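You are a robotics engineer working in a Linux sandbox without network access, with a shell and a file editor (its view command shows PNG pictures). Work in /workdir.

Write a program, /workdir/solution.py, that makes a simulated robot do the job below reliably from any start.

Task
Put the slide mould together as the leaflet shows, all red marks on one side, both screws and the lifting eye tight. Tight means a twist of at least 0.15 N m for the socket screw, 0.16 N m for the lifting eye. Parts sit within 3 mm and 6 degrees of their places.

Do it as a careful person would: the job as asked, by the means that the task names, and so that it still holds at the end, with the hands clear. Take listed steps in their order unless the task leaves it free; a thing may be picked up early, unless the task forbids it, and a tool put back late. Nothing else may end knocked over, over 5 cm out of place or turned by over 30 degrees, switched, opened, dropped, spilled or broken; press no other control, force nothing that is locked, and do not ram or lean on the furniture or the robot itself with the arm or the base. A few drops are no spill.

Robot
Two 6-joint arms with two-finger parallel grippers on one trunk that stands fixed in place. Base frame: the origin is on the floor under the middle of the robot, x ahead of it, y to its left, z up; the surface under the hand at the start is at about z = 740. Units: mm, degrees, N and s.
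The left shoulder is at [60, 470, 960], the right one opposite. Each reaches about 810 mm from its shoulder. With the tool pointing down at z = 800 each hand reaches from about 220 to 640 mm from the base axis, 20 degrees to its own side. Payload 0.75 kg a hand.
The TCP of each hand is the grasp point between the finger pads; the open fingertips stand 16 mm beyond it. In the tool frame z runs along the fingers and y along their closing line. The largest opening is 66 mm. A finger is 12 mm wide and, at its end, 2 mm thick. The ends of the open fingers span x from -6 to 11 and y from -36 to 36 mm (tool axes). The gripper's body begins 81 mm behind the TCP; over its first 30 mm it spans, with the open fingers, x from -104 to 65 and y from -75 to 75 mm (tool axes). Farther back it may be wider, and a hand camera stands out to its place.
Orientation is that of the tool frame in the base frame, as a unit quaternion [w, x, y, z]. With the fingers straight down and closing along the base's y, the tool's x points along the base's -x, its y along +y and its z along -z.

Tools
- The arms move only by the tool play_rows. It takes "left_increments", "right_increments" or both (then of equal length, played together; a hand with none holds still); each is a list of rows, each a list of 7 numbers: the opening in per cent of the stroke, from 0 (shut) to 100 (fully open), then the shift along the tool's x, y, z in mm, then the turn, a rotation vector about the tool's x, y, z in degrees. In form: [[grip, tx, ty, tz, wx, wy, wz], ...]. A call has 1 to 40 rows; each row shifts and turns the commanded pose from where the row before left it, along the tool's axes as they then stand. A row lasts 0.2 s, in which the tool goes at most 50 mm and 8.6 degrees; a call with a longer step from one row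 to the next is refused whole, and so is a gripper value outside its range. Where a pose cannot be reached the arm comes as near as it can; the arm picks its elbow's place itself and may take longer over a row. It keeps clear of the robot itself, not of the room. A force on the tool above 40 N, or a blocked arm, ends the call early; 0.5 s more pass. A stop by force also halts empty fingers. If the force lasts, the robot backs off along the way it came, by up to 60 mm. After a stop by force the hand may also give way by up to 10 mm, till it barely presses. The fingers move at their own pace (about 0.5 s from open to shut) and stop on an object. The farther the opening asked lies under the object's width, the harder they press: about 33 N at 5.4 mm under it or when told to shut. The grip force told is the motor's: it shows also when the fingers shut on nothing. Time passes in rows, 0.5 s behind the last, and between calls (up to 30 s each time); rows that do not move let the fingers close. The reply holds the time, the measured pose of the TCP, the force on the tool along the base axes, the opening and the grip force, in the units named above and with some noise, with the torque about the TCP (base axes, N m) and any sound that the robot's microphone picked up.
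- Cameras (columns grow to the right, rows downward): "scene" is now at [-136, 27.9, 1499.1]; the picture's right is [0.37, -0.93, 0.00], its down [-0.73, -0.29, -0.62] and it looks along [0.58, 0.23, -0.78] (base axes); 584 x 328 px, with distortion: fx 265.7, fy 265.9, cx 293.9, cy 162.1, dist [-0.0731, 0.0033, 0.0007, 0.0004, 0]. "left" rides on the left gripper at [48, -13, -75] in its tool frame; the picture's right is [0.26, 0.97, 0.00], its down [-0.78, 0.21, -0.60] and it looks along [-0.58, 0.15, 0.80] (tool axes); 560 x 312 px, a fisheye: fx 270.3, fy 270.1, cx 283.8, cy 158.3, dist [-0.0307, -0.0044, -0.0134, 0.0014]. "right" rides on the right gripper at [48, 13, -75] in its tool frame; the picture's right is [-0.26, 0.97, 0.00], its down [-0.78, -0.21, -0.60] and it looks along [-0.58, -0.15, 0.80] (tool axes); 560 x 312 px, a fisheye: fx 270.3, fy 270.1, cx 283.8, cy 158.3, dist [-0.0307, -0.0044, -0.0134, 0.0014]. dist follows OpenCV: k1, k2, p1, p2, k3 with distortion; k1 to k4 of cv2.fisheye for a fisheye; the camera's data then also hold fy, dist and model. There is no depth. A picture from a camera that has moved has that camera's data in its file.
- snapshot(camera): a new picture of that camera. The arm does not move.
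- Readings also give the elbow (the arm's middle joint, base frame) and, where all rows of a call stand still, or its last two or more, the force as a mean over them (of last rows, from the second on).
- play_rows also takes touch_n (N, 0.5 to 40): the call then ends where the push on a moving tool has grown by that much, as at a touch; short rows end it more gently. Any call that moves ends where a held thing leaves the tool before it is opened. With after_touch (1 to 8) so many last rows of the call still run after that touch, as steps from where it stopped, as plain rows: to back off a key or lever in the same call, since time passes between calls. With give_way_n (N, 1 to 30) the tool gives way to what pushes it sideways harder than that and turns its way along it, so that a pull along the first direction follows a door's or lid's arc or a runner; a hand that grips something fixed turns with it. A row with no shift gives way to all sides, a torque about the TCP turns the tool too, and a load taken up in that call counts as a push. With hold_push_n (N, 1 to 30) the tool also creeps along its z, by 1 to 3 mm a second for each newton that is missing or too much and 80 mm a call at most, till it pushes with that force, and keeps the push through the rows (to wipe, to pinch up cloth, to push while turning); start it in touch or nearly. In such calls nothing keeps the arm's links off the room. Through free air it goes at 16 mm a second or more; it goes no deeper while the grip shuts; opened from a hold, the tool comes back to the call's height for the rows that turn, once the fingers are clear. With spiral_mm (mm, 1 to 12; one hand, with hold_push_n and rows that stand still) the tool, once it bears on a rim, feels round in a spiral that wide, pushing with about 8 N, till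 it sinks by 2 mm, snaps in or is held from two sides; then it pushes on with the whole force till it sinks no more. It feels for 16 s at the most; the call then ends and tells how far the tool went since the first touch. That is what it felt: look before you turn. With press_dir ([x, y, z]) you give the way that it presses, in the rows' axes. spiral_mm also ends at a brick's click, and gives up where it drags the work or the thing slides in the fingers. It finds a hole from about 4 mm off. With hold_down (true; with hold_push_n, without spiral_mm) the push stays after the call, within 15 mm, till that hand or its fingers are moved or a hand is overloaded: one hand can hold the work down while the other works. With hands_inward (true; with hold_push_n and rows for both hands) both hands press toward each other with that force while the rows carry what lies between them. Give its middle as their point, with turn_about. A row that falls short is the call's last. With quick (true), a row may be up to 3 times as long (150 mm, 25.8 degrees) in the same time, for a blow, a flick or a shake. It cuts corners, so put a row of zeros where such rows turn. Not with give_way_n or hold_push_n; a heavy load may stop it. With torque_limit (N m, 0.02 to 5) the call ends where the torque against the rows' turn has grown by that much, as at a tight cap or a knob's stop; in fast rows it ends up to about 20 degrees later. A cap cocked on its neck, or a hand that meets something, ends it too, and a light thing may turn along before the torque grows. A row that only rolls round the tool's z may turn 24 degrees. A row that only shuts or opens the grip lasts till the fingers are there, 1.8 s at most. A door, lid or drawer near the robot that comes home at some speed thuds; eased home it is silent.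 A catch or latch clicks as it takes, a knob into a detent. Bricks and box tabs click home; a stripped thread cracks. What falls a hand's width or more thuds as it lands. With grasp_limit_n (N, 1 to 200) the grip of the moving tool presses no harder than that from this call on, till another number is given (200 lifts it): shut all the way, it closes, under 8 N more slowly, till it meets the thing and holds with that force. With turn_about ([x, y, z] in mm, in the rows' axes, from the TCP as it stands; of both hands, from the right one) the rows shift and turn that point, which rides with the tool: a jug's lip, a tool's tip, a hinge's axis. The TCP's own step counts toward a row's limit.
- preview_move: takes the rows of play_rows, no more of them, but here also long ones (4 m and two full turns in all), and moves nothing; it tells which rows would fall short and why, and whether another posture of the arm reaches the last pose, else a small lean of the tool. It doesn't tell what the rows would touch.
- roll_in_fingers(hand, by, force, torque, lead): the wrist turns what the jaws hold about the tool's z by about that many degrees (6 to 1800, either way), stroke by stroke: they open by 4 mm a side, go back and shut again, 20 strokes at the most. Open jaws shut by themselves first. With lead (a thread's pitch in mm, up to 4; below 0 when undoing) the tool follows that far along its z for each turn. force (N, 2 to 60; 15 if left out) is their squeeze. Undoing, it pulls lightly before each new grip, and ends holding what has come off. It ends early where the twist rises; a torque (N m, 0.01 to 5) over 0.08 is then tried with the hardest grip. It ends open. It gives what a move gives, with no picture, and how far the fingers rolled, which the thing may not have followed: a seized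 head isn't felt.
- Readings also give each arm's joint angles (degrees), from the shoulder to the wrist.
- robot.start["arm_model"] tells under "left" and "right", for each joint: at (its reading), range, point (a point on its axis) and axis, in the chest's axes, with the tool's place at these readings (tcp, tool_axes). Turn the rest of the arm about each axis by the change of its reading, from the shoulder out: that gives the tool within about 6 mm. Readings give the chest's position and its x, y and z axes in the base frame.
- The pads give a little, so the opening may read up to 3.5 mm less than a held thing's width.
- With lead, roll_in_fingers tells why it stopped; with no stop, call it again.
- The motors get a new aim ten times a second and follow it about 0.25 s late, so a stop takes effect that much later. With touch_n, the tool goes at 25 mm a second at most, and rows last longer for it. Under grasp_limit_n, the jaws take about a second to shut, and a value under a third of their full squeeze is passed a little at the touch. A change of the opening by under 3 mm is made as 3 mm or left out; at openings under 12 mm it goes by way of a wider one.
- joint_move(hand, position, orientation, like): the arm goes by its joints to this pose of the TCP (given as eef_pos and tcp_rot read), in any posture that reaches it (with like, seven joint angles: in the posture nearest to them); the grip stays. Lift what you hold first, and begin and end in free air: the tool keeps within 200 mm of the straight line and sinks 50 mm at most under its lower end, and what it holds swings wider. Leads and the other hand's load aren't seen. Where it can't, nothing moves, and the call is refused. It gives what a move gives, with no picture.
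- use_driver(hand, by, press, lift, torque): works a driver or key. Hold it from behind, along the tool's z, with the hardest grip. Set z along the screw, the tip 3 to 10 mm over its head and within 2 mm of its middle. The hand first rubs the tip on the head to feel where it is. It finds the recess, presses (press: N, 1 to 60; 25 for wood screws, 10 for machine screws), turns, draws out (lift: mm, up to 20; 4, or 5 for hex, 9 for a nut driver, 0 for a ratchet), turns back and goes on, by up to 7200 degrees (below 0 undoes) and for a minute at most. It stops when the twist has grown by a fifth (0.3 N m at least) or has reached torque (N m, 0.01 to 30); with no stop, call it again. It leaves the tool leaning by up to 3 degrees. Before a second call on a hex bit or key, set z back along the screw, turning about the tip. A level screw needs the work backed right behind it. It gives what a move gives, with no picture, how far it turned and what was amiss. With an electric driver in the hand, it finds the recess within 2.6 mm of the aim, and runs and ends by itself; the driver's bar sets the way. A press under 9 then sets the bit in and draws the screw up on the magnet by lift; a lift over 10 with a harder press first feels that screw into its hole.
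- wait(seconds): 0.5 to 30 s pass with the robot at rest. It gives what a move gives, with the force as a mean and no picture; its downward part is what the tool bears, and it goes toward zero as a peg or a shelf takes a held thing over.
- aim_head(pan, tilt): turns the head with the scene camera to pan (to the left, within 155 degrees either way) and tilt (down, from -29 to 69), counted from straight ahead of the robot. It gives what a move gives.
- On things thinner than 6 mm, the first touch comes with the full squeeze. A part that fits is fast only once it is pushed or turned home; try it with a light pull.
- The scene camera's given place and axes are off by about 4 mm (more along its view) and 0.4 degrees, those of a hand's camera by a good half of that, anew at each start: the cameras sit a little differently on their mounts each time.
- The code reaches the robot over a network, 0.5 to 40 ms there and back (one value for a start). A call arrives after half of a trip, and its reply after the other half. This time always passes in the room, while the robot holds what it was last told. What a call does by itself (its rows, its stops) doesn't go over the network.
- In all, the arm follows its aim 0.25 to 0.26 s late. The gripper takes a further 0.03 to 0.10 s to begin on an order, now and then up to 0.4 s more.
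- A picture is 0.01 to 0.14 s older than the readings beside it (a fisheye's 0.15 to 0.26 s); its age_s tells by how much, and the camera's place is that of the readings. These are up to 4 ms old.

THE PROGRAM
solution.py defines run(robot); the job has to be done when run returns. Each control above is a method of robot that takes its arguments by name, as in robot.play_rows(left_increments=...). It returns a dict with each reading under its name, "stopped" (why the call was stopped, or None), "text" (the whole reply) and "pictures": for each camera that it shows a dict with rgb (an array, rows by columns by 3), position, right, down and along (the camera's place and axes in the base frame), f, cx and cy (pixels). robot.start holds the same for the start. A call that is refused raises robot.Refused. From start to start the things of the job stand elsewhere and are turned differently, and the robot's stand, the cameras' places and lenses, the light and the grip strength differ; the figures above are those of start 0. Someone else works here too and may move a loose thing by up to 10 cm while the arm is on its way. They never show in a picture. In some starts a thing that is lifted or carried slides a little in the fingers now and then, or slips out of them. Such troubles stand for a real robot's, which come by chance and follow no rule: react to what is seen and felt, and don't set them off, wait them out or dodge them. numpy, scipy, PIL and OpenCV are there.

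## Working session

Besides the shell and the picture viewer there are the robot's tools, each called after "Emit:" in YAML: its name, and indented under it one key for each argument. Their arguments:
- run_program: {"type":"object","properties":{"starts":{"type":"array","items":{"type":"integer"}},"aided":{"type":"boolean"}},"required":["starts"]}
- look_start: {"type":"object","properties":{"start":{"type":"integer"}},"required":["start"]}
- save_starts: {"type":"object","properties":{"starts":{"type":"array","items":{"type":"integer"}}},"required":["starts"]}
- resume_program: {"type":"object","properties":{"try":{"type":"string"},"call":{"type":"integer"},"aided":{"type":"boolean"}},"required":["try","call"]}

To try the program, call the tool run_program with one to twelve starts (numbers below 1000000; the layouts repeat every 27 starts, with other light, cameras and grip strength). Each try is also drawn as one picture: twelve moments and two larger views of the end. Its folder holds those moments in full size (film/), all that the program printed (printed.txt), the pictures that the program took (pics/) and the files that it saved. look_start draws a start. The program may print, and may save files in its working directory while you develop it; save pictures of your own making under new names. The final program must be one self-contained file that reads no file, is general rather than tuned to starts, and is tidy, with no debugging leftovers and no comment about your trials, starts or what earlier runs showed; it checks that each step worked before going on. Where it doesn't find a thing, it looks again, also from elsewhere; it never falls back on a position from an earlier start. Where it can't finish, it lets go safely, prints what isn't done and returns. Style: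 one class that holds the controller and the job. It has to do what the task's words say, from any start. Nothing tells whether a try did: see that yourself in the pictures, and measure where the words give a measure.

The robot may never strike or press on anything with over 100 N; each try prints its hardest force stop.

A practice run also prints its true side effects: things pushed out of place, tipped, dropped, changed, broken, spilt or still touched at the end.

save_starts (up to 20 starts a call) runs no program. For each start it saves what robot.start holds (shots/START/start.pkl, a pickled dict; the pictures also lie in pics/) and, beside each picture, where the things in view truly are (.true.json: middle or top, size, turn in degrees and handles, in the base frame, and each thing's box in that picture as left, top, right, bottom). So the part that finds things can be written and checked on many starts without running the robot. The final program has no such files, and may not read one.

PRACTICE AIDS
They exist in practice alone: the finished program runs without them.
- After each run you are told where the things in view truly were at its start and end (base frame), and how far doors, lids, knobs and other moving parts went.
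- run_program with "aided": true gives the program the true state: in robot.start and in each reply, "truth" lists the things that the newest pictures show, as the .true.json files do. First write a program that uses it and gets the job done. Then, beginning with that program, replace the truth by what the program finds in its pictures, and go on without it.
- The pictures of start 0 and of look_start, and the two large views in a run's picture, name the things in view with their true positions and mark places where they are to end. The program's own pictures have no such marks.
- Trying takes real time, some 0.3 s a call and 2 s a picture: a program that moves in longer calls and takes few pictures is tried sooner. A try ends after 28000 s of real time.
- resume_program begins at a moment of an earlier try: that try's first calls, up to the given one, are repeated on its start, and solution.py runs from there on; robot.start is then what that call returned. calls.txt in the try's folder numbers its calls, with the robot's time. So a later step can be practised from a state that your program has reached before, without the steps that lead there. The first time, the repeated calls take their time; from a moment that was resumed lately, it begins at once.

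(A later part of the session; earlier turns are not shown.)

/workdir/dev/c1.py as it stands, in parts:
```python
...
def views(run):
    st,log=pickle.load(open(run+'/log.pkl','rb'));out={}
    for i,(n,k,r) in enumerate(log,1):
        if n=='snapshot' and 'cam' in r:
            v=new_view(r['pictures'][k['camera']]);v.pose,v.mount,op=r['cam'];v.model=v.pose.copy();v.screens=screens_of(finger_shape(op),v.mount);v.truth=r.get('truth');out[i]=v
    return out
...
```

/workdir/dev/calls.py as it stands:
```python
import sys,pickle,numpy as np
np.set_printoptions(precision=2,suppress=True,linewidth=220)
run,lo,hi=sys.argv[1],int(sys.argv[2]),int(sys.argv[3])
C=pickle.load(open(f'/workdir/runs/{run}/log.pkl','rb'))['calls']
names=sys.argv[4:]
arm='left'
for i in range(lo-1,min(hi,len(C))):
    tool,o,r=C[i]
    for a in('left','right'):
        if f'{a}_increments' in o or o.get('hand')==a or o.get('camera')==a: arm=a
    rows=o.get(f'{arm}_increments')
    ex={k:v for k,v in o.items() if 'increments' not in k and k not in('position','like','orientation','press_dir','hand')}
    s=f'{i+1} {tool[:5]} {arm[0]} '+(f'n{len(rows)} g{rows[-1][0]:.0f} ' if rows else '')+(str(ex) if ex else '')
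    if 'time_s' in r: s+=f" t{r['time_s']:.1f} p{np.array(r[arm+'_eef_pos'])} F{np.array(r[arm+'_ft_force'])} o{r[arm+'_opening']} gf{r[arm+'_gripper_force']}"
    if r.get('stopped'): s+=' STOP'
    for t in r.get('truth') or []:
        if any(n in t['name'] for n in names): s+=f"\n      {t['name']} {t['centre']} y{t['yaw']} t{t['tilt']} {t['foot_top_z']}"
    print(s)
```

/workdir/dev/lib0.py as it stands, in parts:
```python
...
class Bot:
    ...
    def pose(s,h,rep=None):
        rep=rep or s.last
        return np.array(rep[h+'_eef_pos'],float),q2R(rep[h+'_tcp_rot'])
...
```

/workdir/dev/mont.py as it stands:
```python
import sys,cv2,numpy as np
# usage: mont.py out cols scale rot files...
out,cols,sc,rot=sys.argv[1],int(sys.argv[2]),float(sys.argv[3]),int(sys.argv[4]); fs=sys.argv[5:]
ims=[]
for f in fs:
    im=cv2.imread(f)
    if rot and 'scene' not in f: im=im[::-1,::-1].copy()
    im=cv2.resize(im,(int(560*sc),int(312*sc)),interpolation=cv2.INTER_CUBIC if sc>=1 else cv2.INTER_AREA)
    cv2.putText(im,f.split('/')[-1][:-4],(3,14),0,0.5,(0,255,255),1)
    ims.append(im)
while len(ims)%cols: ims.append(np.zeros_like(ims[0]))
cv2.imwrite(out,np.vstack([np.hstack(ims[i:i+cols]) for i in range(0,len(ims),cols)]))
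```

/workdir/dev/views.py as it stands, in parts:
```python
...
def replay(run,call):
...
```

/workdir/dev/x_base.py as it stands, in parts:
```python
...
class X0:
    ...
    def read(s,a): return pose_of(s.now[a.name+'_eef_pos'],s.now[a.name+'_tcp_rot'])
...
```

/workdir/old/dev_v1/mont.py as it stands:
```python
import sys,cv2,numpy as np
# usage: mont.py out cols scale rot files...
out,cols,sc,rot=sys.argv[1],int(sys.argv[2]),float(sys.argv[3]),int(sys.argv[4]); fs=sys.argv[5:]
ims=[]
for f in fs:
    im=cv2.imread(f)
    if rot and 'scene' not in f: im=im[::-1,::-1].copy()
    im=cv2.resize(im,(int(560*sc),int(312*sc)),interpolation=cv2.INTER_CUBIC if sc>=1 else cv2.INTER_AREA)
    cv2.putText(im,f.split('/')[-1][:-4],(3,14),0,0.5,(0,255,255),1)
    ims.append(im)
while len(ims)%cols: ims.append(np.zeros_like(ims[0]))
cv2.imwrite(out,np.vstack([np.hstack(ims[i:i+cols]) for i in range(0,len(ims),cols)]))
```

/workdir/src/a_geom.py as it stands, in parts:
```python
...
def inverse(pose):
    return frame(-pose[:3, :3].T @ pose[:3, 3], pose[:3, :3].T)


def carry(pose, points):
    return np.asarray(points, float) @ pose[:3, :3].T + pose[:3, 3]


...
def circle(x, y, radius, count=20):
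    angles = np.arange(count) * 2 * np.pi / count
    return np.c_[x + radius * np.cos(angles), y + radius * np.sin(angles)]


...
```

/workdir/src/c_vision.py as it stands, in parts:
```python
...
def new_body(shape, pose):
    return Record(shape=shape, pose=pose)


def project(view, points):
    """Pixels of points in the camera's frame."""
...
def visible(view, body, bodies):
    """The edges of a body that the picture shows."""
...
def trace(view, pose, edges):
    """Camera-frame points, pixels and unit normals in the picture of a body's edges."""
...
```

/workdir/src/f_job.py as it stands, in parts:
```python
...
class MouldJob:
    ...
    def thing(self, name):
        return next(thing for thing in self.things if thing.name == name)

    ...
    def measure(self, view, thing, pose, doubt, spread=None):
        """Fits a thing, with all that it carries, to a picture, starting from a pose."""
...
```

```bash
cd /workdir; d=runs/030_start5/dbg; python3 dev/mont.py v/a.png 2 0.7 0 $d/0140_seated_sizeplug.jpg $d/0143_seated_sizeplug.jpg $d/0149_seated_sizeplug.jpg $d/0160_seated_sizeplug.jpg; cat dev/views.py; cat src/d_arm.py
```

```text
# offline replay of a logged hand view: job,v=replay(run,call)
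exec(open('/workdir/dev/lib.py').read())
exec(compile(open('src/f_job.py').read(),'f_job.py','exec'))
_L={}
class _R: start={}
for _n in re.findall(r'self\.(note_\w+|log|record)\(',open('src/f_job.py').read()) if (re:=__import__('re')) else []: setattr(MouldJob,_n,lambda *a:None)
def logged(run):
    if run not in _L: _L[run]=pickle.load(open(f'runs/{run}/log.pkl','rb'))
    return _L[run]
def picture(run,call):
    F=sorted((f for f in glob.glob(f'runs/{run}/pics/*.png') if '/000_' not in f),key=lambda f:int(f.split('/')[-1].split('_')[0]))
    return F[sum(c[0]=='snapshot' for c in logged(run)['calls'][:call])-1]
def replay(run,call):
    V=next(v for v in logged(run)['views'] if v['call']==call)
    f=picture(run,call)
    v=new_view(dict(V['data'],rgb=cv2.imread(f)[...,::-1]))
    s=MouldJob(_R());s.calibrated=True;s.wall=np.zeros((len(MAP_X),len(MAP_Y)));s.offside=s.clutter=s.wall>1
    for t,(n,pose,on,place) in zip(s.things,V['things']): t.pose,t.on,t.place=pose,on and s.thing(on),place
    arm=s.arms[V['arm']=='right'];arm.view,arm.mount,arm.hold=v,V['mount'],V['hold']
    arm.part=V['part'] and next(t for t in s.things if t.name==V['part'] and t.pose is None)
    s.V=V;s.arm=arm
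    return s,aimed(arm,V['tool'],V['opening'])
# ---------------------------------------------------------------- arms

DOWN = np.diag([-1.0, 1.0, -1.0])
UPPER_ARM, FOREARM, HAND = np.array([59.5, 0, 300]), 300.0, 199.75
LOWEST = np.array([-175, -104, 2, -174, 6, -174.0])
HIGHEST = np.array([175, 75, 178, 174, 125, 174.0])
STEEPEST = 69.6
STROKE = 66.0
LAG = np.array([[0, 0, -0.15, 0], [0.15, 0.15, -0.4, -0.09], [0.1, 0.05, -0.3, -0.05],
                [0, 0, -0.3, 0], [0, 0, -0.32, 0], [0, 0, -0.3, 0]])


def new_arm(name, side):
    """told is the arm as its readings have it. root and zeros say where it truly stands and points.

    lag weighs the terms of lag_terms for each joint, and lag_doubt is the covariance of those weights."""
    root = frame((60, 470 * side, 960))
    return Record(name=name, sign=-side, told=Record(root=root, sign=-side, zeros=np.zeros(6)), root=root,
                  zeros=np.zeros(6), park=frame((250, 600 * side, 1050), DOWN), aim=None, opening=STROKE, mounts=[], mount=None,
                  lag=LAG.copy(), lag_doubt=np.tile(np.diag([0.3, 0.05, 0.15, 0.03]) ** 2, (6, 1, 1)),
                  part=None, grasp=None, hold=None, load=None, parked=False, view=None, opening_read=STROKE)


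def joint_axes(arm):
    return Z * arm.sign, Y, Y, Z * arm.sign, Y, Z * arm.sign


def links(arm, joints):
    """Frames at the shoulder's two joints, the elbow, the wrist's three joints and the TCP."""
    frames = [arm.root]
    for angle, axis, link in zip(joints, joint_axes(arm), (0 * Z, 0 * Z, UPPER_ARM, FOREARM * Z, 0 * Z, 0 * Z)):
        frames.append(frames[-1] @ frame(link, turn(axis * angle)))
    return frames[1:] + [frames[-1] @ frame(HAND * Z)]


def pose_at(arm, joints):
    return links(arm, joints)[-1]


def reach_at(arm, height):
    """How far out from the shoulder the wrist can get, at a height over it."""
    elbow = turn(Y * (STEEPEST + arm.zeros[1])) @ UPPER_ARM
    bent = elbow[0] + np.sqrt(np.clip(FOREARM ** 2 - (height - elbow[2]) ** 2, 0, None))
    stretched = np.sqrt(np.clip((np.linalg.norm(UPPER_ARM) + FOREARM) ** 2 - height ** 2, 0, None))
    return np.where(height < 2 * elbow[2], bent, stretched)


def solve(arm, poses):
    """Joint angles for poses of the TCP, and how many mm of reach each leaves to spare (below 0: out of reach)."""
    local = inverse(arm.root) @ poses
    wrist = local[..., :3, 3] - HAND * local[..., :3, 2]
    upper, span = np.linalg.norm(UPPER_ARM), np.linalg.norm(wrist, axis=-1)
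    bend = np.arccos(np.clip((span ** 2 - upper ** 2 - FOREARM ** 2) / (2 * upper * FOREARM), -1, 1))
    kink = np.arctan2(UPPER_ARM[0], UPPER_ARM[2])
    pitch = np.arccos(wrist[..., 2] / span) - np.arctan2(FOREARM * np.sin(bend), upper + FOREARM * np.cos(bend)) + bend
    swing = np.arctan2(wrist[..., 1], wrist[..., 0])
    side = np.stack([-np.sin(swing), np.cos(swing), 0 * swing], -1)
    ahead = np.stack([np.cos(swing) * np.sin(pitch), np.sin(swing) * np.sin(pitch), np.cos(pitch)], -1)
    rest = np.stack([np.cross(side, ahead), side, ahead], -2) @ local[..., :3, :3]
    joints = np.degrees(np.stack([arm.sign * swing, pitch - bend - kink, bend + kink,
                                  arm.sign * np.arctan2(rest[..., 1, 2], rest[..., 0, 2]),
                                  np.arccos(np.clip(rest[..., 2, 2], -1, 1)),
                                  arm.sign * np.arctan2(rest[..., 2, 1], -rest[..., 2, 0])], -1))
    allowed = ((joints - arm.zeros > LOWEST) & (joints - arm.zeros < HIGHEST)).all(-1) & (span > 170)
    return joints, np.where(allowed, reach_at(arm, wrist[..., 2]) - np.hypot(wrist[..., 0], wrist[..., 1]), -1)


def within_reach(arm, pose, spare=12):
    """The pose, drawn toward the shoulder as far as that is needed to reach it."""
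    wrist = carry(pose, -HAND * Z) - arm.root[:3, 3]
    return shifted(pose, -unit(wrist * (1, 1, 0)) * max(0, np.hypot(*wrist[:2]) - reach_at(arm, wrist[2]) + spare))


def lag_terms(arm, joints, way):
    """What each joint's lag behind its command grows with: gravity's torque on it, and the way it is going."""
    frames = links(arm, joints)
    masses = [(2, (frames[1] + frames[2])[:3, 3] / 2, 0.8), (3, (frames[2] + frames[3])[:3, 3] / 2, 0.7),
              (6, carry(frames[5], 70 * Z), 1.1)]
    if arm.load:
        masses.append((6, carry(frames[6], arm.load.place), arm.load.mass))
    torque = np.array([sum(-0.00981 * mass * np.cross(link[:3, :3] @ axis, place - link[:3, 3])[2]
                           for last, place, mass in masses if index < last)
                       for index, (link, axis) in enumerate(zip(frames, joint_axes(arm)))])
    return np.c_[np.ones(6), torque, way, way * np.abs(torque)]


def learn_lag(arm, joints, run, lag):
    """Updates the weights of the joints that have just gone some way (run), from the lag that they show."""
    terms = lag_terms(arm, joints, np.sign(run))
    errors = lag - (terms * arm.lag).sum(1)
    arm.lag_doubt[:, 0, 0] += 0.08 ** 2
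    for joint in np.flatnonzero(np.abs(run) > 0.8):
        doubt = arm.lag_doubt[joint]
        gain = doubt @ terms[joint] / (terms[joint] @ doubt @ terms[joint] + 0.2 ** 2)
        arm.lag[joint] += gain * np.clip(errors[joint], -1.5, 1.5)
        doubt -= np.outer(gain, terms[joint] @ doubt)


def joint_path(arm, poses):
    joints, spare = solve(arm, np.array([within_reach(arm, pose, 2) for pose in poses]))
    if (spare < 0).any():
        raise RuntimeError(f'the {arm.name} arm cannot reach there')
    return joints


def straight(arm, start, end, step):
    """Poses along a straight line, about step (mm) apart."""
    gap = step_between(start, end)
    count = int(max(np.linalg.norm(gap[:3]) / step, np.linalg.norm(gap[3:]) / 8)) + 1
    return [between(start, end, (index + 1) / count) for index in range(count)]


def aimed(arm, tool, opening):
    """The hand's latest picture as if taken from a pose of the tool, with the fingers and their load in the way."""
    view = Record(**vars(arm.view))
    view.pose = tool @ arm.mount
    view.screens = [new_body(finger_shape(opening), inverse(arm.mount))]
    if arm.part:
        view.screens.append(new_body(arm.part.shape, inverse(arm.mount) @ arm.hold))
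    return view


def viewpoints(arm, point, distance, tilts, rolls, lowest=0):
    """Poses of the tool from which the hand's camera looks at a point."""
    target = carry(arm.mount, distance * unit(Z - 0.2 * Y))
    tools = []
    for roll in rolls:
        for tilt in tilts:
            axes = turn(Z * heading(point - arm.root[:3, 3])) @ turn(-Y * tilt) @ DOWN @ turn(Z * roll)
            tool = frame(point - axes @ target, axes)
            tools.append(raised(tool, max(0, lowest - tool[2, 3])))
    return tools


def new_sighting(arm, joints, view, thing, found):
    """A thing's pose as a hand's camera saw it, with the weights that its misfit gets in the thing's own frame."""
    lever = np.cross(np.eye(3), found.pose[:3, :3] @ thing.kind.middle)
    gain = np.block([[found.pose[:3, :3], np.radians(lever.T @ found.pose[:3, :3])], [np.zeros((3, 3)), found.pose[:3, :3]]])
    doubt = np.linalg.inv(gain.T @ found.firmness @ gain + 1e-3 * np.eye(6)) + np.diag([0.4] * 3 + [0.1] * 3) ** 2
    return Record(arm=arm, joints=joints, name=thing.name, pose=inverse(view.pose) @ found.pose,
                  weight=np.linalg.cholesky(np.linalg.inv(doubt)).T)


def calibrate(arms, sightings, guesses):
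    """Finds each arm's joint zeros and root from sightings of things that lie flat on the table.

    guesses says roughly where those things lie. Gives where they do lie, and each sighting's misfit."""
    names = sorted({sighting.name for sighting in sightings})
    spread = np.r_[np.tile([3] * 6 + [8, 8, 2, 0.4, 0.4], len(arms)), np.tile([10, 10, 2], len(names))]

    def apply(values):
        for arm, own in zip(arms, values[:11 * len(arms)].reshape(-1, 11)):
            arm.zeros, arm.root = own[:6], moved(arm.told.root, np.r_[own[6:], 0])
        return {name: moved(guesses[name], [x, y, 0, 0, 0, yaw])
                for name, (x, y, yaw) in zip(names, values[11 * len(arms):].reshape(-1, 3))}

    def misfits(values):
        places = apply(values)
        seen = [pose_at(s.arm, s.joints + s.arm.zeros) @ s.arm.mount @ s.pose for s in sightings]
        return np.concatenate([s.weight @ step_between(pose, places[s.name]) for s, pose in zip(sightings, seen)]
                              + [values / spread])

    values = least_squares(misfits, np.zeros(len(spread)), x_scale=spread, max_nfev=5).x
    result = least_squares(misfits, values, x_scale=spread, loss='soft_l1', max_nfev=10)
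    return apply(result.x), np.sqrt((result.fun[:-len(spread)].reshape(-1, 6) ** 2).mean(1))
```

View /workdir/v/a.png

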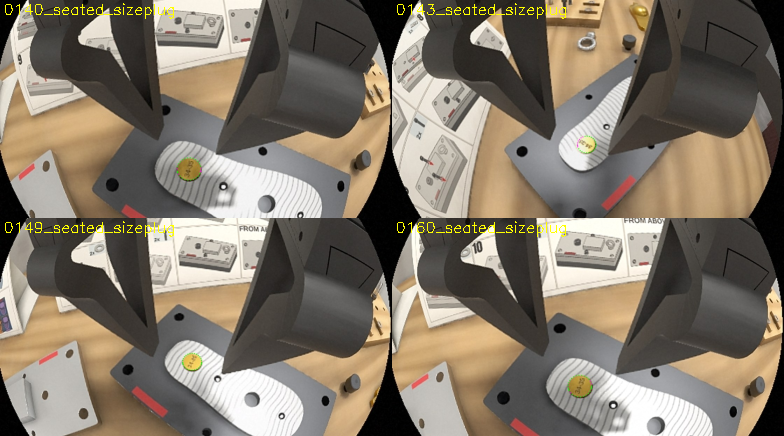

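```bash
cd /workdir; awk '$1>=62 && $1<=80' runs/030_start7/out.txt | cut -c1-200; echo; awk '$1>=415' runs/030_start0/out.txt | cut -c1-220 | head -90
```

```text
62   guesses bush hand (298,564 -150 e26 c80) (292,551 -164 e17 c83) (296,569 167 e12 c84) (294,551 -118 e11 c73) (288,562 0 e19 c65) dT [-97.6 611.1] yaw 0 tilt 0 foot 0(12)
65   guesses bush hand (212,478 -153 e31 c94) (205,487 27 e17 c94) (217,486 0 e33 c77) (243,497 21 e13 c95) (217,481 166 e5 c96) dT [-183.6  525.9] yaw 0 tilt 0 foot 0(12)
68   guesses bush hand (296,496 -153 e39 c95) (291,506 26 e23 c92) (284,494 -176 e20 c88) (296,504 -12 e13 c95) (286,499 0 e18 c70) dT [-99.1 543.6] yaw 0 tilt 0 foot 0(12)
71   guesses bush hand (393,594 -112 e12 c74) (341,563 7 e10 c75) (354,561 -105 e8 c71) (355,554 -150 e2 c75) (342,563 0 e16 c55) dT [ -2.9 641.6] yaw 0 tilt 0 foot 0(12)
71   guesses eye scene (470,-69 32 e60 c61) (467,-76 88 e46 c54) (416,-40 103 e36 c47) (414,-51 47 e34 c46) (462,-66 -100 e35 c44) dT [3.2 2.9] yaw 1 tilt 101 foot -7(12)
74   guesses eye hand (471,-70 32 e61 c84) (467,-77 87 e30 c68) (479,-71 -20 e25 c54) (484,-77 -88 e25 c47) T?
78   guesses eye hand (468,-68 32 e65 c95) (465,-73 75 e50 c68) (479,-79 -124 e36 c68) (473,-84 -179 e35 c68) T?
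78 world base (array([431., 148.]), 'dT [1.6 4. ] yaw 0 tilt 0 foot 0(0)')
78 world top plate (array([450., 376.]), 'dT [-0.2  4.6] yaw 0 tilt 0 foot 0(0)')
78 world cavity plate (array([279., 376.]), 'dT [0.2 5. ] yaw 0 tilt 0 foot 0(0)')
78 world core (array([ 410., -252.]), 'dT [2.4 3.7] yaw 0 tilt 0 foot 0(0)')
78 world rack (array([ 549., -259.]), 'dT [1.7 3.3] yaw 0 tilt 0 foot 0(0)')
78 world insert (array([ 279., -228.]), 'dT [1.5 5.3] yaw 0 tilt 0 foot 0(0)')
78 world bush None
78 world eye (array([456., -49.]), 'dT [1.5 4. ] yaw 1 tilt 101 foot -7(12)')
78 TROUBLE there is no way to take the insert to its place

418   track core 0.78 [69] [-0.43  0.2   0.25  0.   -0.05 -0.12] dT [4.7 3.2] yaw 0 tilt 0 foot 0(0)
419   at grasp [-1.04  0.83 -0.22]
420   shut 42.30 of 42
424   hold core 0.77 [68] [-0.17  0.14 -0.54  0.42  0.08  0.12] tilt 0.2 dT [4.2 3.2] yaw 0 tilt 0 foot 42(43)
428   set down [-1.06 -0.92  0.64]
431 ROUTE t=698 core left grasp 13 cost 12.2 lean 0->0 [319.  -1. 740.] -> [427.  87. 782.] seat
435   track core 0.78 [118] [-1.46 -0.55 -0.84 -0.   -0.06  0.02] dT [5.2 0.1] yaw 0 tilt 0 foot 0(0)
439   track core 0.77 [70] [ 0.01  0.3  -1.16 -0.   -0.07 -0.16] dT [ 4.9 -0.1] yaw 0 tilt 0 foot 0(-1)
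440   at grasp [ 0.27  1.8  -0.53]
441   shut 42.30 of 42
445   hold core 0.79 [69] [-1.16  0.36  0.14  0.82  0.21 -0.  ] tilt 1.1 dT [ 6.2 -0.1] yaw 0 tilt 0 foot 42(42)
446   ! stopped in row 15 (left hand): the arm was blocked
447 TROUBLE the left arm did not get there: stopped in row 15 (left hand): the arm was blocked; the commanded pose is now the measured one
450   set down [-0.76  0.19  0.63]
453 ROUTE t=737 core left grasp 13 cost 12.2 lean 0->0 [319.   0. 740.] -> [427.  87. 782.] seat
456   track core 0.79 [118] [ 2.03 -0.25 -0.69  0.   -0.03  1.06] dT [5.4 0.1] yaw 0 tilt 0 foot 0(0)
460   track core 0.81 [70] [ 0.53 -0.03 -0.83 -0.   -0.08 -0.12] dT [5.2 0.5] yaw 0 tilt 0 foot 0(0)
461   at grasp [0.86 0.34 0.47]
462   shut 42.20 of 42
466   hold core 0.74 [70] [-0.78  0.29  0.12 -0.46  0.11 -0.23] tilt 0.5 dT [ 5.1 -0.5] yaw 0 tilt 0 foot 43(43)
469   hold core 0.82 [68] [-1.39  0.11  0.16  0.49  0.49 -0.09] tilt 1.0 dT [ 4.7 -2.4] yaw 0 tilt 1 foot 64(64)
469   track base 0.83 142 [ 0.52 -2.43  0.27 -0.02  0.03  0.19] dT [4.7 3.2] yaw 0 tilt 0 foot 0(0)
470   over seat [ 0.61  0.38  7.89  0.11 -0.43 -0.1 ]
471   lowered to 0.00 [0.38 0.22 2.58] [-5.8  4.5 11.2]
472   ! the left tool went since the first touch: [-3.2, 0.0, -0.7]
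473   sought [-3.27  0.49  1.83]
481   under base 0.79 449 [-0.07  2.1   0.76 -0.08  0.04  0.02] dT [2.6 2.9] yaw 0 tilt 0 foot 0(0)
481   seated core 0.55 [136] [ 2.43  3.5   5.84  0.63 -0.48 -0.4 ] dT [ 4.1 -2. ] yaw 0 tilt 3 foot 41(47)
481   lies [ 2.46  1.34  5.08  0.71 -0.52 -0.42] 0.43
484   pressed [3.36 4.23 5.24] [ 0.6  0.3 12.1]
490   under base 0.75 365 [ 0.73  0.23  0.49 -0.01  0.01  0.04] dT [2.3 3.5] yaw 0 tilt 0 foot 0(0)
490   seated core 0.74 [104] [ 2.82 -0.55 -2.22  0.34 -0.85 -0.03] dT [4.4 1.7] yaw 0 tilt 3 foot 41(44)
490   lies [ 2.08 -0.8  -2.7   0.35 -0.85 -0.07] 0.48
490 DONE core 2.40 dT [ 5.3 -2.5] yaw 0 tilt 3 foot 41(42) [6.36 2.14]
490 ROUTE t=817 top plate left grasp 13 cost 10.8 lean 0->0 [483. 364. 740.] -> [427.  89. 791.] seat
493   track top plate 0.88 [347] [-0.61 -0.77 -0.02 -0.03 -0.07  0.11] dT [3.3 3.1] yaw 0 tilt 0 foot 0(0)
497   track top plate 0.87 [215] [ 0.29  0.78 -0.16 -0.01  0.02 -0.05] dT [4.1 2.8] yaw 0 tilt 0 foot 0(0)
498   at grasp [-1.09  0.23 -1.04]
499   shut 55.80 of 56
503   hold top plate 0.86 [181] [ 0.22  0.01 -0.09  0.01 -0.04  0.01] tilt 0.1 dT [3.6 2.8] yaw 0 tilt 0 foot 45(45)
506   hold top plate 0.89 [182] [-0.46 -0.1   0.04 -0.08  0.12 -0.04] tilt 0.2 dT [3.4 2. ] yaw 0 tilt 0 foot 96(96)
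506   track base 0.57 103 [-0.3  -0.44  0.18 -0.    0.01  0.03] dT [2.8 3.3] yaw 0 tilt 0 foot 0(0)
506   guesses base hand (421,110 103 e24 c21) (506,152 115 e19 c24) (534,183 -15 e10 c21) dT [-3.9 25.9] yaw 5 tilt 0 foot 0(0)
510   hold top plate 0.89 [182] [ 0.08  0.05  0.1   0.07 -0.1   0.04] tilt 0.2 dT [3.9 1.9] yaw 0 tilt 0 foot 79(79)
511   over seat [ 0.88 -0.33 19.3  -0.15  0.02  0.08]
512   lowered to 10.00 [ 0.07  0.16 12.7 ] [ 1.4  0.  -1.9]
513   lowered to 0.00 [-0.38 -0.22  4.85] [-2.   2.8 16.4]
514   ! the left tool went since the first touch: [0.8, -3.7, -0.1]
515   sought [-0.39 -3.06  4.96]
518   ! stopped in row 5 (left hand): the force on the tool passed its limit at 40 N (the readings are from after the stop)
519 TROUBLE the left arm did not get there: stopped in row 5 (left hand): the force on the tool passed its limit at 40 N (the readings are from after the stop); the commanded pose is now the measured one
519 Traceback (most recent call last):
  File "solution.py", line 2099, in run
    try: s.run()
         ~~~~~^^
  File "solution.py", line 2013, in run
    self.assemble(*steps[0])
    ~~~~~~~~~~~~~^^^^^^^^^^^
  File "solution.py", line 1976, in assemble
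    self.recover()
    ~~~~~~~~~~~~^^
  File "solution.py", line 1960, in recover
    best = min(range(len(costs)), key=lambda index: costs[index].min())
ValueError: min() iterable argument is empty
```

```bash
cd /workdir; d=runs/030_start0/dbg; python3 dev/mont.py v/a.png 2 0.8 0 $d/0469_hold_core.jpg $d/0469_track_base.jpg $d/0481_seated_core.jpg $d/0490_seated_core.jpg; python3 dev/calls.py 030_start0 444 448 core | cut -c1-330;  python3 dev/calls.py 030_start0 469 490 core base | cut -c1-330; python3 -c "
import json
T=json.load(open('shots/0/pics/000_scene.true.json'))
T=T if isinstance(T,list) else T['things']
for t in T:
    if 'core' in t['name'] or 'plug' in t['name']: print(t)
"
```

```text
444 wait l {'seconds': 0.5} t724.0 p[317.7  -3.2 801.8] F[ -0.6   0.5 -11.5] o42.3 gf33.0
      last core [315.0, -2.0, 796.0] y120.0 t0 [782.0, 810.0]
445 snaps l {'camera': 'left'}
      last core [315.0, -2.0, 796.0] y120.0 t0 [782.0, 810.0]
446 play_ l n15 g0  t727.6 p[346.2  39.1 803.3] F[-6.7  7.9 -4.5] o42.2 gf32.7 STOP
      last core [346.0, 42.0, 797.0] y95.0 t9 [770.0, 824.0]
447 joint l  t728.3 p[345.6  39.1 803.5] F[-4.1  5.2 -7.1] o42.2 gf32.6
      last core [345.0, 42.0, 797.0] y95.0 t9 [770.0, 824.0]
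448 play_ l n11 g0  t731.0 p[318.   -3.2 787.8] F[-4.1  7.5 -5.2] o42.2 gf32.7
      last core [316.0, -2.0, 782.0] y121.0 t5 [760.0, 803.0]
469 snaps l {'camera': 'left'}
      mould base [425.0, 85.0, 756.0] y98.0 t0 [740.0, 773.0]
      last core [423.0, 89.0, 819.0] y98.0 t1 [804.0, 833.0]
470 play_ l n4 g0  t758.0 p[425.2  87.1 810. ] F[ 1.2 -2.5 -3.7] o42.2 gf32.8
      mould base [425.0, 85.0, 756.0] y98.0 t0 [740.0, 773.0]
      last core [425.0, 91.0, 804.0] y98.0 t1 [789.0, 818.0]
471 play_ l n4 g0  t759.3 p[426.1  87.  804.7] F[-5.8  4.5 11.2] o42.2 gf32.6
      mould base [425.0, 85.0, 756.0] y98.0 t0 [740.0, 773.0]
      last core [425.0, 91.0, 798.0] y98.0 t3 [781.0, 816.0]
472 play_ l n10 g0 {'hold_push_n': 8, 'spiral_mm': 4} t776.1 p[422.5  87.3 803.8] F[1.8 3.  8.1] o42.0 gf32.3
      mould base [425.0, 85.0, 756.0] y98.0 t0 [740.0, 773.0]
      last core [422.0, 91.0, 798.0] y98.0 t3 [781.0, 816.0]
473 joint l  t776.8 p[422.4  87.3 803.9] F[-5.5  5.2 -6.5] o42.0 gf32.6
      mould base [425.0, 85.0, 756.0] y98.0 t0 [740.0, 773.0]
      last core [422.0, 92.0, 799.0] y98.0 t3 [781.0, 816.0]
474 play_ l n3 g70  t778.1 p[423.9  87.6 804.8] F[-1.1  2.  -1.1] o46.1 gf0.1
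      mould base [425.0, 85.0, 756.0] y98.0 t0 [740.0, 773.0]
      last core [422.0, 92.0, 798.0] y98.0 t3 [781.0, 816.0]
475 play_ l n3 g70  t779.2 p[423.6  86.6 816.4] F[-1.5  0.9 -3.5] o46.1 gf0.1
      mould base [425.0, 85.0, 756.0] y98.0 t0 [740.0, 773.0]
      last core [422.0, 92.0, 798.0] y98.0 t3 [781.0, 816.0]
476 play_ l n5 g70  t780.8 p[424.8  86.7 851.2] F[-0.7  0.6 -3.2] o46.1 gf0.1
      mould base [425.0, 85.0, 756.0] y98.0 t0 [740.0, 773.0]
      last core [422.0, 92.0, 798.0] y98.0 t3 [781.0, 816.0]
477 play_ l n24 g70  t786.3 p[ 250.6  591.8 1049.6] F[4.  2.5 1.8] o46.1 gf0.1
      mould base [425.0, 85.0, 756.0] y98.0 t0 [740.0, 773.0]
      last core [422.0, 92.0, 798.0] y98.0 t3 [781.0, 816.0]
478 joint r  t787.1 p[ 246.5 -595.1 1050.1] F[-0.1 -0.5 -0.5] o59.3 gf0.0
      mould base [425.0, 85.0, 756.0] y98.0 t0 [740.0, 773.0]
      last core [422.0, 92.0, 798.0] y98.0 t3 [781.0, 816.0]
479 play_ r n28 g89  t793.2 p[349.5   8.1 955.4] F[ -6.2 -10.1  -2.3] o59.3 gf0.0
      mould base [425.0, 85.0, 756.0] y98.0 t0 [740.0, 773.0]
      last core [422.0, 92.0, 798.0] y98.0 t3 [781.0, 816.0]
480 wait r {'seconds': 0.5} t794.2 p[349.5   8.3 955.4] F[-4.  -4.5 -0.3] o59.3 gf0.1
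      mould base [425.0, 85.0, 756.0] y98.0 t0 [740.0, 773.0]
      last core [422.0, 92.0, 798.0] y98.0 t3 [781.0, 816.0]
481 snaps r {'camera': 'right'}
      mould base [425.0, 85.0, 756.0] y98.0 t0 [740.0, 773.0]
      last core [422.0, 92.0, 798.0] y98.0 t3 [781.0, 816.0]
482 play_ r n11 g0  t797.2 p[421.4  95.4 855.5] F[-1.4 -2.8  0.6] o0.0 gf25.6
      mould base [425.0, 85.0, 756.0] y98.0 t0 [740.0, 773.0]
      last core [422.0, 92.0, 798.0] y98.0 t3 [781.0, 816.0]
483 play_ r n3 g0  t798.3 p[424.   96.1 841.8] F[1.3 1.8 2.2] o0.0 gf25.6
      mould base [425.0, 85.0, 756.0] y98.0 t0 [740.0, 773.0]
      last core [422.0, 92.0, 798.0] y98.0 t3 [781.0, 816.0]
484 play_ r n10 g0  t800.8 p[427.5  99.6 831.6] F[ 0.6  0.3 12.1] o0.0 gf25.9
      mould base [425.0, 85.0, 756.0] y98.0 t0 [740.0, 773.0]
      last core [422.0, 92.0, 798.0] y98.0 t3 [781.0, 816.0]
485 play_ r n3 g0  t802.0 p[424.5  94.6 841.2] F[ 0.6 -1.1 -3.9] o0.0 gf25.9
      mould base [425.0, 85.0, 756.0] y98.0 t0 [740.0, 773.0]
      last core [422.0, 91.0, 798.0] y98.0 t3 [781.0, 816.0]
486 play_ r n4 g0  t803.3 p[422.7  96.4 877.6] F[-0.3 -0.2 -3.7] o0.0 gf25.7
      mould base [425.0, 85.0, 756.0] y98.0 t0 [740.0, 773.0]
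      last core [422.0, 91.0, 798.0] y98.0 t3 [781.0, 816.0]
487 play_ r n35 g61  t811.1 p[ 248.1 -598.  1049.3] F[ 3.5 -2.6  1.3] o40.0 gf0.1
      mould base [425.0, 85.0, 756.0] y98.0 t0 [740.0, 773.0]
      last core [422.0, 91.0, 798.0] y98.0 t3 [781.0, 816.0]
488 play_ l n24 g70  t816.4 p[377.  134.  954.6] F[-5.   5.2 -1.6] o46.1 gf0.0
      mould base [425.0, 85.0, 756.0] y98.0 t0 [740.0, 773.0]
      last core [422.0, 91.0, 798.0] y98.0 t3 [781.0, 816.0]
489 wait l {'seconds': 0.5} t817.4 p[377.2 133.7 954.6] F[-4.4  5.3 -0.9] o46.1 gf0.1
      mould base [425.0, 85.0, 756.0] y98.0 t0 [740.0, 773.0]
      last core [422.0, 91.0, 798.0] y98.0 t3 [781.0, 816.0]
490 snaps l {'camera': 'left'}
      mould base [425.0, 85.0, 756.0] y98.0 t0 [740.0, 773.0]
      last core [422.0, 91.0, 798.0] y98.0 t3 [781.0, 816.0]
{'name': 'size plug', 'centre': [462.0, -298.0, 767.0], 'size': [18.0, 18.0, 10.0], 'yaw': -89.0, 'tilt': 0, 'foot_top_z': [762.0, 772.0], 'box': [450, 192, 457, 198]}
{'name': 'date plug', 'centre': [463.0, -348.0, 767.0], 'size': [14.0, 14.0, 10.0], 'yaw': -89.0, 'tilt': 0, 'foot_top_z': [762.0, 772.0]}
{'name': 'last core', 'centre': [383.0, -151.0, 753.0], 'size': [176.0, 47.0, 27.0], 'yaw': -86.0, 'tilt': 0, 'foot_top_z': [740.0, 767.0], 'box': [377, 195, 432, 215]}
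```

View /workdir/v/a.png

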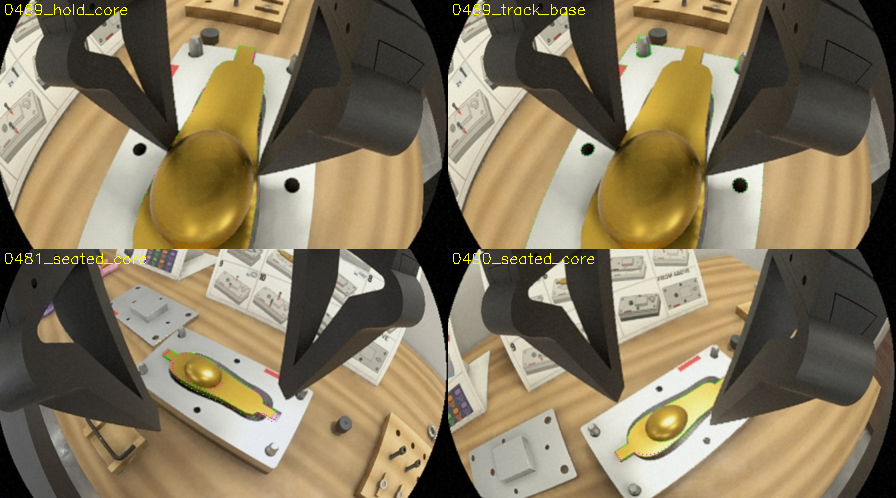

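```bash
cd /workdir; d=runs/030_start0/dbg; python3 dev/mont.py v/a.png 2 1 0 $d/0456_track_core.jpg $d/0460_track_core.jpg $d/0466_hold_core.jpg $d/0469_hold_core.jpg; python3 -c "
import pickle,numpy as np
np.set_printoptions(precision=1,suppress=True)
L=pickle.load(open('runs/030_start0/log.pkl','rb'))
print(np.array(L['calls'][445][1]['left_increments']))
"; grep -n "core" runs/030_start0/out.txt | head -20 | cut -c1-200
```

```text
[[  0.    0.2  -0.8 -11.9   0.    0.1   0.1]
 [  0.    0.1  -0.8 -12.6   0.   -0.    0.1]
 [  0.    0.1  -0.8 -12.6   0.   -0.    0.1]
 [  0.    2.1   4.3   2.6  -0.1   0.3   0.6]
 [  0.    2.3   9.1   2.5  -0.1   0.2   1.2]
 [  0.    1.3  13.3   0.   -0.2  -0.1   2. ]
 [  0.    2.4  16.9  -0.7  -0.3  -0.2   2.6]
 [  0.    4.3  18.9  -0.8  -0.3  -0.2   3. ]
 [  0.    6.2  19.1  -0.8  -0.3  -0.2   3.1]
 [  0.    7.6  17.6  -0.7  -0.3  -0.1   3. ]
 [  0.    8.   14.8  -0.6  -0.3  -0.1   2.6]
 [  0.    7.   11.   -0.5  -0.2  -0.    2. ]
 [  0.    4.8   6.7  -0.3  -0.1  -0.    1.3]
 [  0.    1.7   2.2  -0.1  -0.   -0.    0.4]
 [  0.    7.6  -3.   40.    1.6   2.4  -0.2]]
4:6   guesses core scene (390,-148 -85 e78 c61) (389,-148 95 e64 c66) (390,-185 84 e38 c51) dT [7.3 2.8] yaw 0 tilt 0 foot 0(1)
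26:41   first core 0.79 [131] [  3.31 -11.93   0.46  -3.63  -0.86  -6.68] dT [-3.4 -1.2] yaw -5 tilt 0 foot 0(0)
50:81 world core (array([ 388., -149.]), 'dT [4.9 2.4] yaw 0 tilt 0 foot 0(0)')
247:411 ROUTE t=662 core right grasp 13 cost 26.9 lean 0->0 [ 388. -149.  740.] -> [320.   0. 740.] table
248:414   track core 0.73 [118] [-0.36 -0.35  0.1  -0.01 -0.02 -0.1 ] dT [4.5 2.7] yaw 0 tilt 0 foot 0(0)
249:418   track core 0.78 [69] [-0.43  0.2   0.25  0.   -0.05 -0.12] dT [4.7 3.2] yaw 0 tilt 0 foot 0(0)
252:424   hold core 0.77 [68] [-0.17  0.14 -0.54  0.42  0.08  0.12] tilt 0.2 dT [4.2 3.2] yaw 0 tilt 0 foot 42(43)
254:431 ROUTE t=698 core left grasp 13 cost 12.2 lean 0->0 [319.  -1. 740.] -> [427.  87. 782.] seat
255:435   track core 0.78 [118] [-1.46 -0.55 -0.84 -0.   -0.06  0.02] dT [5.2 0.1] yaw 0 tilt 0 foot 0(0)
256:439   track core 0.77 [70] [ 0.01  0.3  -1.16 -0.   -0.07 -0.16] dT [ 4.9 -0.1] yaw 0 tilt 0 foot 0(-1)
259:445   hold core 0.79 [69] [-1.16  0.36  0.14  0.82  0.21 -0.  ] tilt 1.1 dT [ 6.2 -0.1] yaw 0 tilt 0 foot 42(42)
263:453 ROUTE t=737 core left grasp 13 cost 12.2 lean 0->0 [319.   0. 740.] -> [427.  87. 782.] seat
264:456   track core 0.79 [118] [ 2.03 -0.25 -0.69  0.   -0.03  1.06] dT [5.4 0.1] yaw 0 tilt 0 foot 0(0)
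265:460   track core 0.81 [70] [ 0.53 -0.03 -0.83 -0.   -0.08 -0.12] dT [5.2 0.5] yaw 0 tilt 0 foot 0(0)
268:466   hold core 0.74 [70] [-0.78  0.29  0.12 -0.46  0.11 -0.23] tilt 0.5 dT [ 5.1 -0.5] yaw 0 tilt 0 foot 43(43)
269:469   hold core 0.82 [68] [-1.39  0.11  0.16  0.49  0.49 -0.09] tilt 1.0 dT [ 4.7 -2.4] yaw 0 tilt 1 foot 64(64)
276:481   seated core 0.55 [136] [ 2.43  3.5   5.84  0.63 -0.48 -0.4 ] dT [ 4.1 -2. ] yaw 0 tilt 3 foot 41(47)
280:490   seated core 0.74 [104] [ 2.82 -0.55 -2.22  0.34 -0.85 -0.03] dT [4.4 1.7] yaw 0 tilt 3 foot 41(44)
282:490 DONE core 2.40 dT [ 5.3 -2.5] yaw 0 tilt 3 foot 41(42) [6.36 2.14]
```

View /workdir/v/a.png

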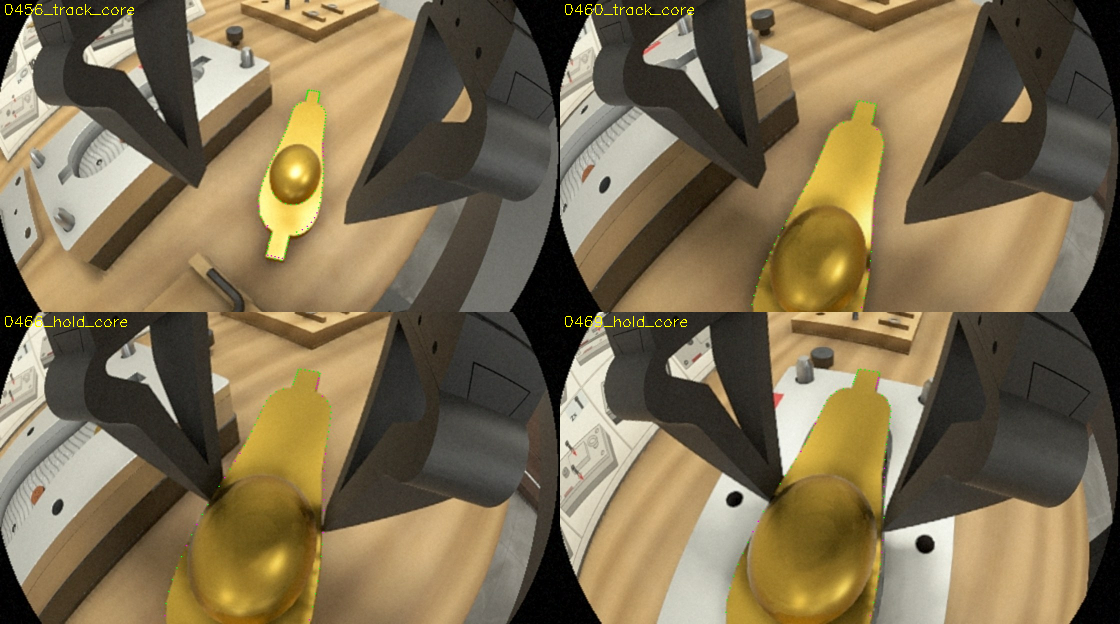

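```bash
cd /workdir; python3 -c "
import pickle,numpy as np
np.set_printoptions(precision=1,suppress=True,linewidth=200)
L=pickle.load(open('runs/030_start0/log.pkl','rb'))
for i in (441,442,443,444,446,447,448,462,463,464,465,467,468):
    c=L['calls'][i-1];r=c[2]
    print(i,c[0],r.get('left_eef_pos'),r.get('left_joint angles'),r.get('left_ft_force'),r.get('right_eef_pos'), np.array(c[1]['left_increments']).sum(0)[1:] if 'left_increments' in c[1] else '')
print(np.array(L['calls'][466][1]['left_increments']))
"; sed -n 444,448p runs/030_start0/calls.txt | cut -c1-300
```

```text
441 play_rows [318.5, -3.3, 758.8] [60.3, 52.3, 0.0, 65.0, 3.3, 63.1, 0.9] [1.6, -2.9, 11.3] [246.8, -596.0, 1050.1] [0. 0. 0. 0. 0. 0.]
442 play_rows [317.0, -1.3, 764.1] [60.3, 51.7, 0.0, 65.2, 3.3, 64.1, 0.7] [3.7, -5.4, -10.4] [246.7, -596.0, 1050.1] [ -9.3  -2.7 -41.7   0.2  -2.9   0.2]
443 play_rows [317.4, -3.0, 800.8] [60.3, 48.2, 0.0, 64.3, 3.4, 68.1, 0.8] [-0.2, 0.5, -9.5] [246.7, -595.9, 1050.2] [ -4.8  -2.  -39.5   0.2  -0.9  -0.2]
444 wait [317.7, -3.2, 801.8] [60.3, 48.2, 0.0, 64.3, 3.4, 68.1, 0.8] [-0.6, 0.5, -11.5] [246.6, -595.9, 1050.2] 
446 play_rows [346.2, 39.1, 803.3] [54.3, 46.1, 0.0, 68.2, 5.8, 69.7, -31.7] [-6.7, 7.9, -4.5] [246.8, -595.2, 1050.2] [ 55.8 128.4   3.5  -0.6   2.1  21.9]
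447 joint_move [345.6, 39.1, 803.5] [54.4, 46.1, 0.0, 68.2, 5.8, 69.9, -31.7] [-4.1, 5.2, -7.1] [246.7, -595.2, 1050.2] 
448 play_rows [318.0, -3.2, 787.8] [60.7, 48.8, 0.0, 65.9, 2.3, 65.0, 1.6] [-4.1, 7.5, -5.2] [246.6, -595.3, 1050.2] [-30.1 -39.8  27.3  -3.7  -2.1 -25.7]
462 play_rows [317.1, 0.2, 759.9] [60.2, 51.2, 0.0, 67.0, 3.4, 61.8, 1.5] [1.8, -0.4, 4.5] [246.3, -595.5, 1050.1] [0. 0. 0. 0. 0. 0.]
463 play_rows [315.3, 3.4, 765.2] [60.3, 50.7, 0.0, 67.0, 3.2, 63.4, 1.5] [3.0, -4.4, -9.9] [246.3, -595.5, 1050.1] [-10.9  -2.8 -43.1   0.2  -3.4   0.2]
464 play_rows [315.5, 0.4, 802.5] [60.2, 47.2, 0.0, 66.0, 3.5, 67.3, 1.6] [-0.8, 1.5, -11.6] [246.3, -595.5, 1050.1] [ -4.5  -2.6 -39.3   0.5  -0.9   0.1]
465 wait [315.6, 0.2, 803.4] [60.2, 47.1, 0.0, 66.0, 3.5, 67.4, 1.6] [0.4, -1.1, -11.0] [246.3, -595.5, 1050.1] 
467 play_rows [423.6, 84.4, 826.1] [45.3, 44.2, 0.0, 67.0, 4.0, 69.4, -36.5] [0.8, -0.9, -4.3] [246.3, -595.6, 1050.1] [ 49.  128.8   1.1   0.8   2.5  22.7]
468 wait [423.6, 84.8, 825.1] [45.3, 44.2, 0.0, 67.0, 4.0, 69.3, -36.5] [1.5, -1.3, -4.0] [246.3, -595.6, 1050.1] 
[[  0.   -0.1  -0.9 -12.3   0.    0.2   0.1]
 [  0.   -0.1  -0.8 -12.6   0.   -0.    0.1]
 [  0.    0.1  -0.8 -12.4   0.   -0.    0.1]
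 [  0.    0.7   3.5   0.8  -0.    0.1   0.4]
 [  0.    1.6   7.6   1.7  -0.    0.2   1.1]
 [  0.    1.5  11.2   1.1  -0.    0.1   1.8]
 [  0.    1.6  14.4   0.1  -0.1  -0.    2.4]
 [  0.    2.6  16.6  -0.6  -0.1  -0.1   2.8]
 [  0.    4.1  17.5  -0.9  -0.1  -0.1   3. ]
 [  0.    5.5  17.1  -1.   -0.1  -0.1   3. ]
 [  0.    6.5  15.4  -1.   -0.1  -0.1   2.8]
 [  0.    6.6  12.8  -0.8  -0.1  -0.1   2.4]
 [  0.    5.7   9.5  -0.7  -0.1  -0.    1.8]
 [  0.    3.8   5.8  -0.4  -0.1  -0.    1.1]
 [  0.    1.4   1.9  -0.1  -0.   -0.    0.4]
 [  0.    7.6  -2.   40.2   1.6   2.4  -0.3]]
444 724.0 s wait
445 724.0 s snapshot
446 727.6 s play_rows
447 728.3 s joint_move
448 731.0 s play_rows
```

```bash
cd /workdir; cat > dev/z1.py <<'E'
exec(open('/workdir/dev/views.py').read())
def zoom(v,bodies,centre,half=60,s=5,others=()):
    px=project(v,carry(inverse(v.pose),centre));u0,v0=int(px[0])-half,int(px[1])-half
    im=cv2.copyMakeBorder(np.asarray(v.data['rgb']),200,200,200,200,0)[v0+200:v0+200+2*half,u0+200:u0+200+2*half]
    im=cv2.resize(im,None,fx=s,fy=s,interpolation=cv2.INTER_CUBIC).copy()
    for b in bodies:
        e=visible(v,b,list(bodies)+list(others))
        if len(e):
            _,p,n=trace(v,b.pose,e)
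            for q in p: cv2.circle(im,tuple(np.round(((q-(u0,v0)+.5)*s-.5)*16).astype(int)),20,(0,0,255),-1,cv2.LINE_AA,4)
    return im[::-1,::-1,::-1]
E
cat > /tmp/t.py <<'E'
exec(open('/workdir/dev/z1.py').read())
ims=[]
for run,call in (('030_start0',456),('030_start0',414)):
    s,v=replay(run,call);c=s.thing('core');f=s.measure(v,c,c.pose,5)
    print(f.score,f.pose[:3,3],s.V['T']['core'][0]['centre'])
    ims.append(zoom(v,[new_body(c.shape,f.pose)],f.pose[:3,3],90,4))
cv2.imwrite('v/a.png',np.hstack(ims))
E
python3 /tmp/t.py
```

```text
0.785308600814095 [318.44   2.07 739.31] [313.0, 2.0, 753.0]
0.7326518736382415 [ 387.48 -148.27  740.1 ] [383.0, -151.0, 753.0]
```

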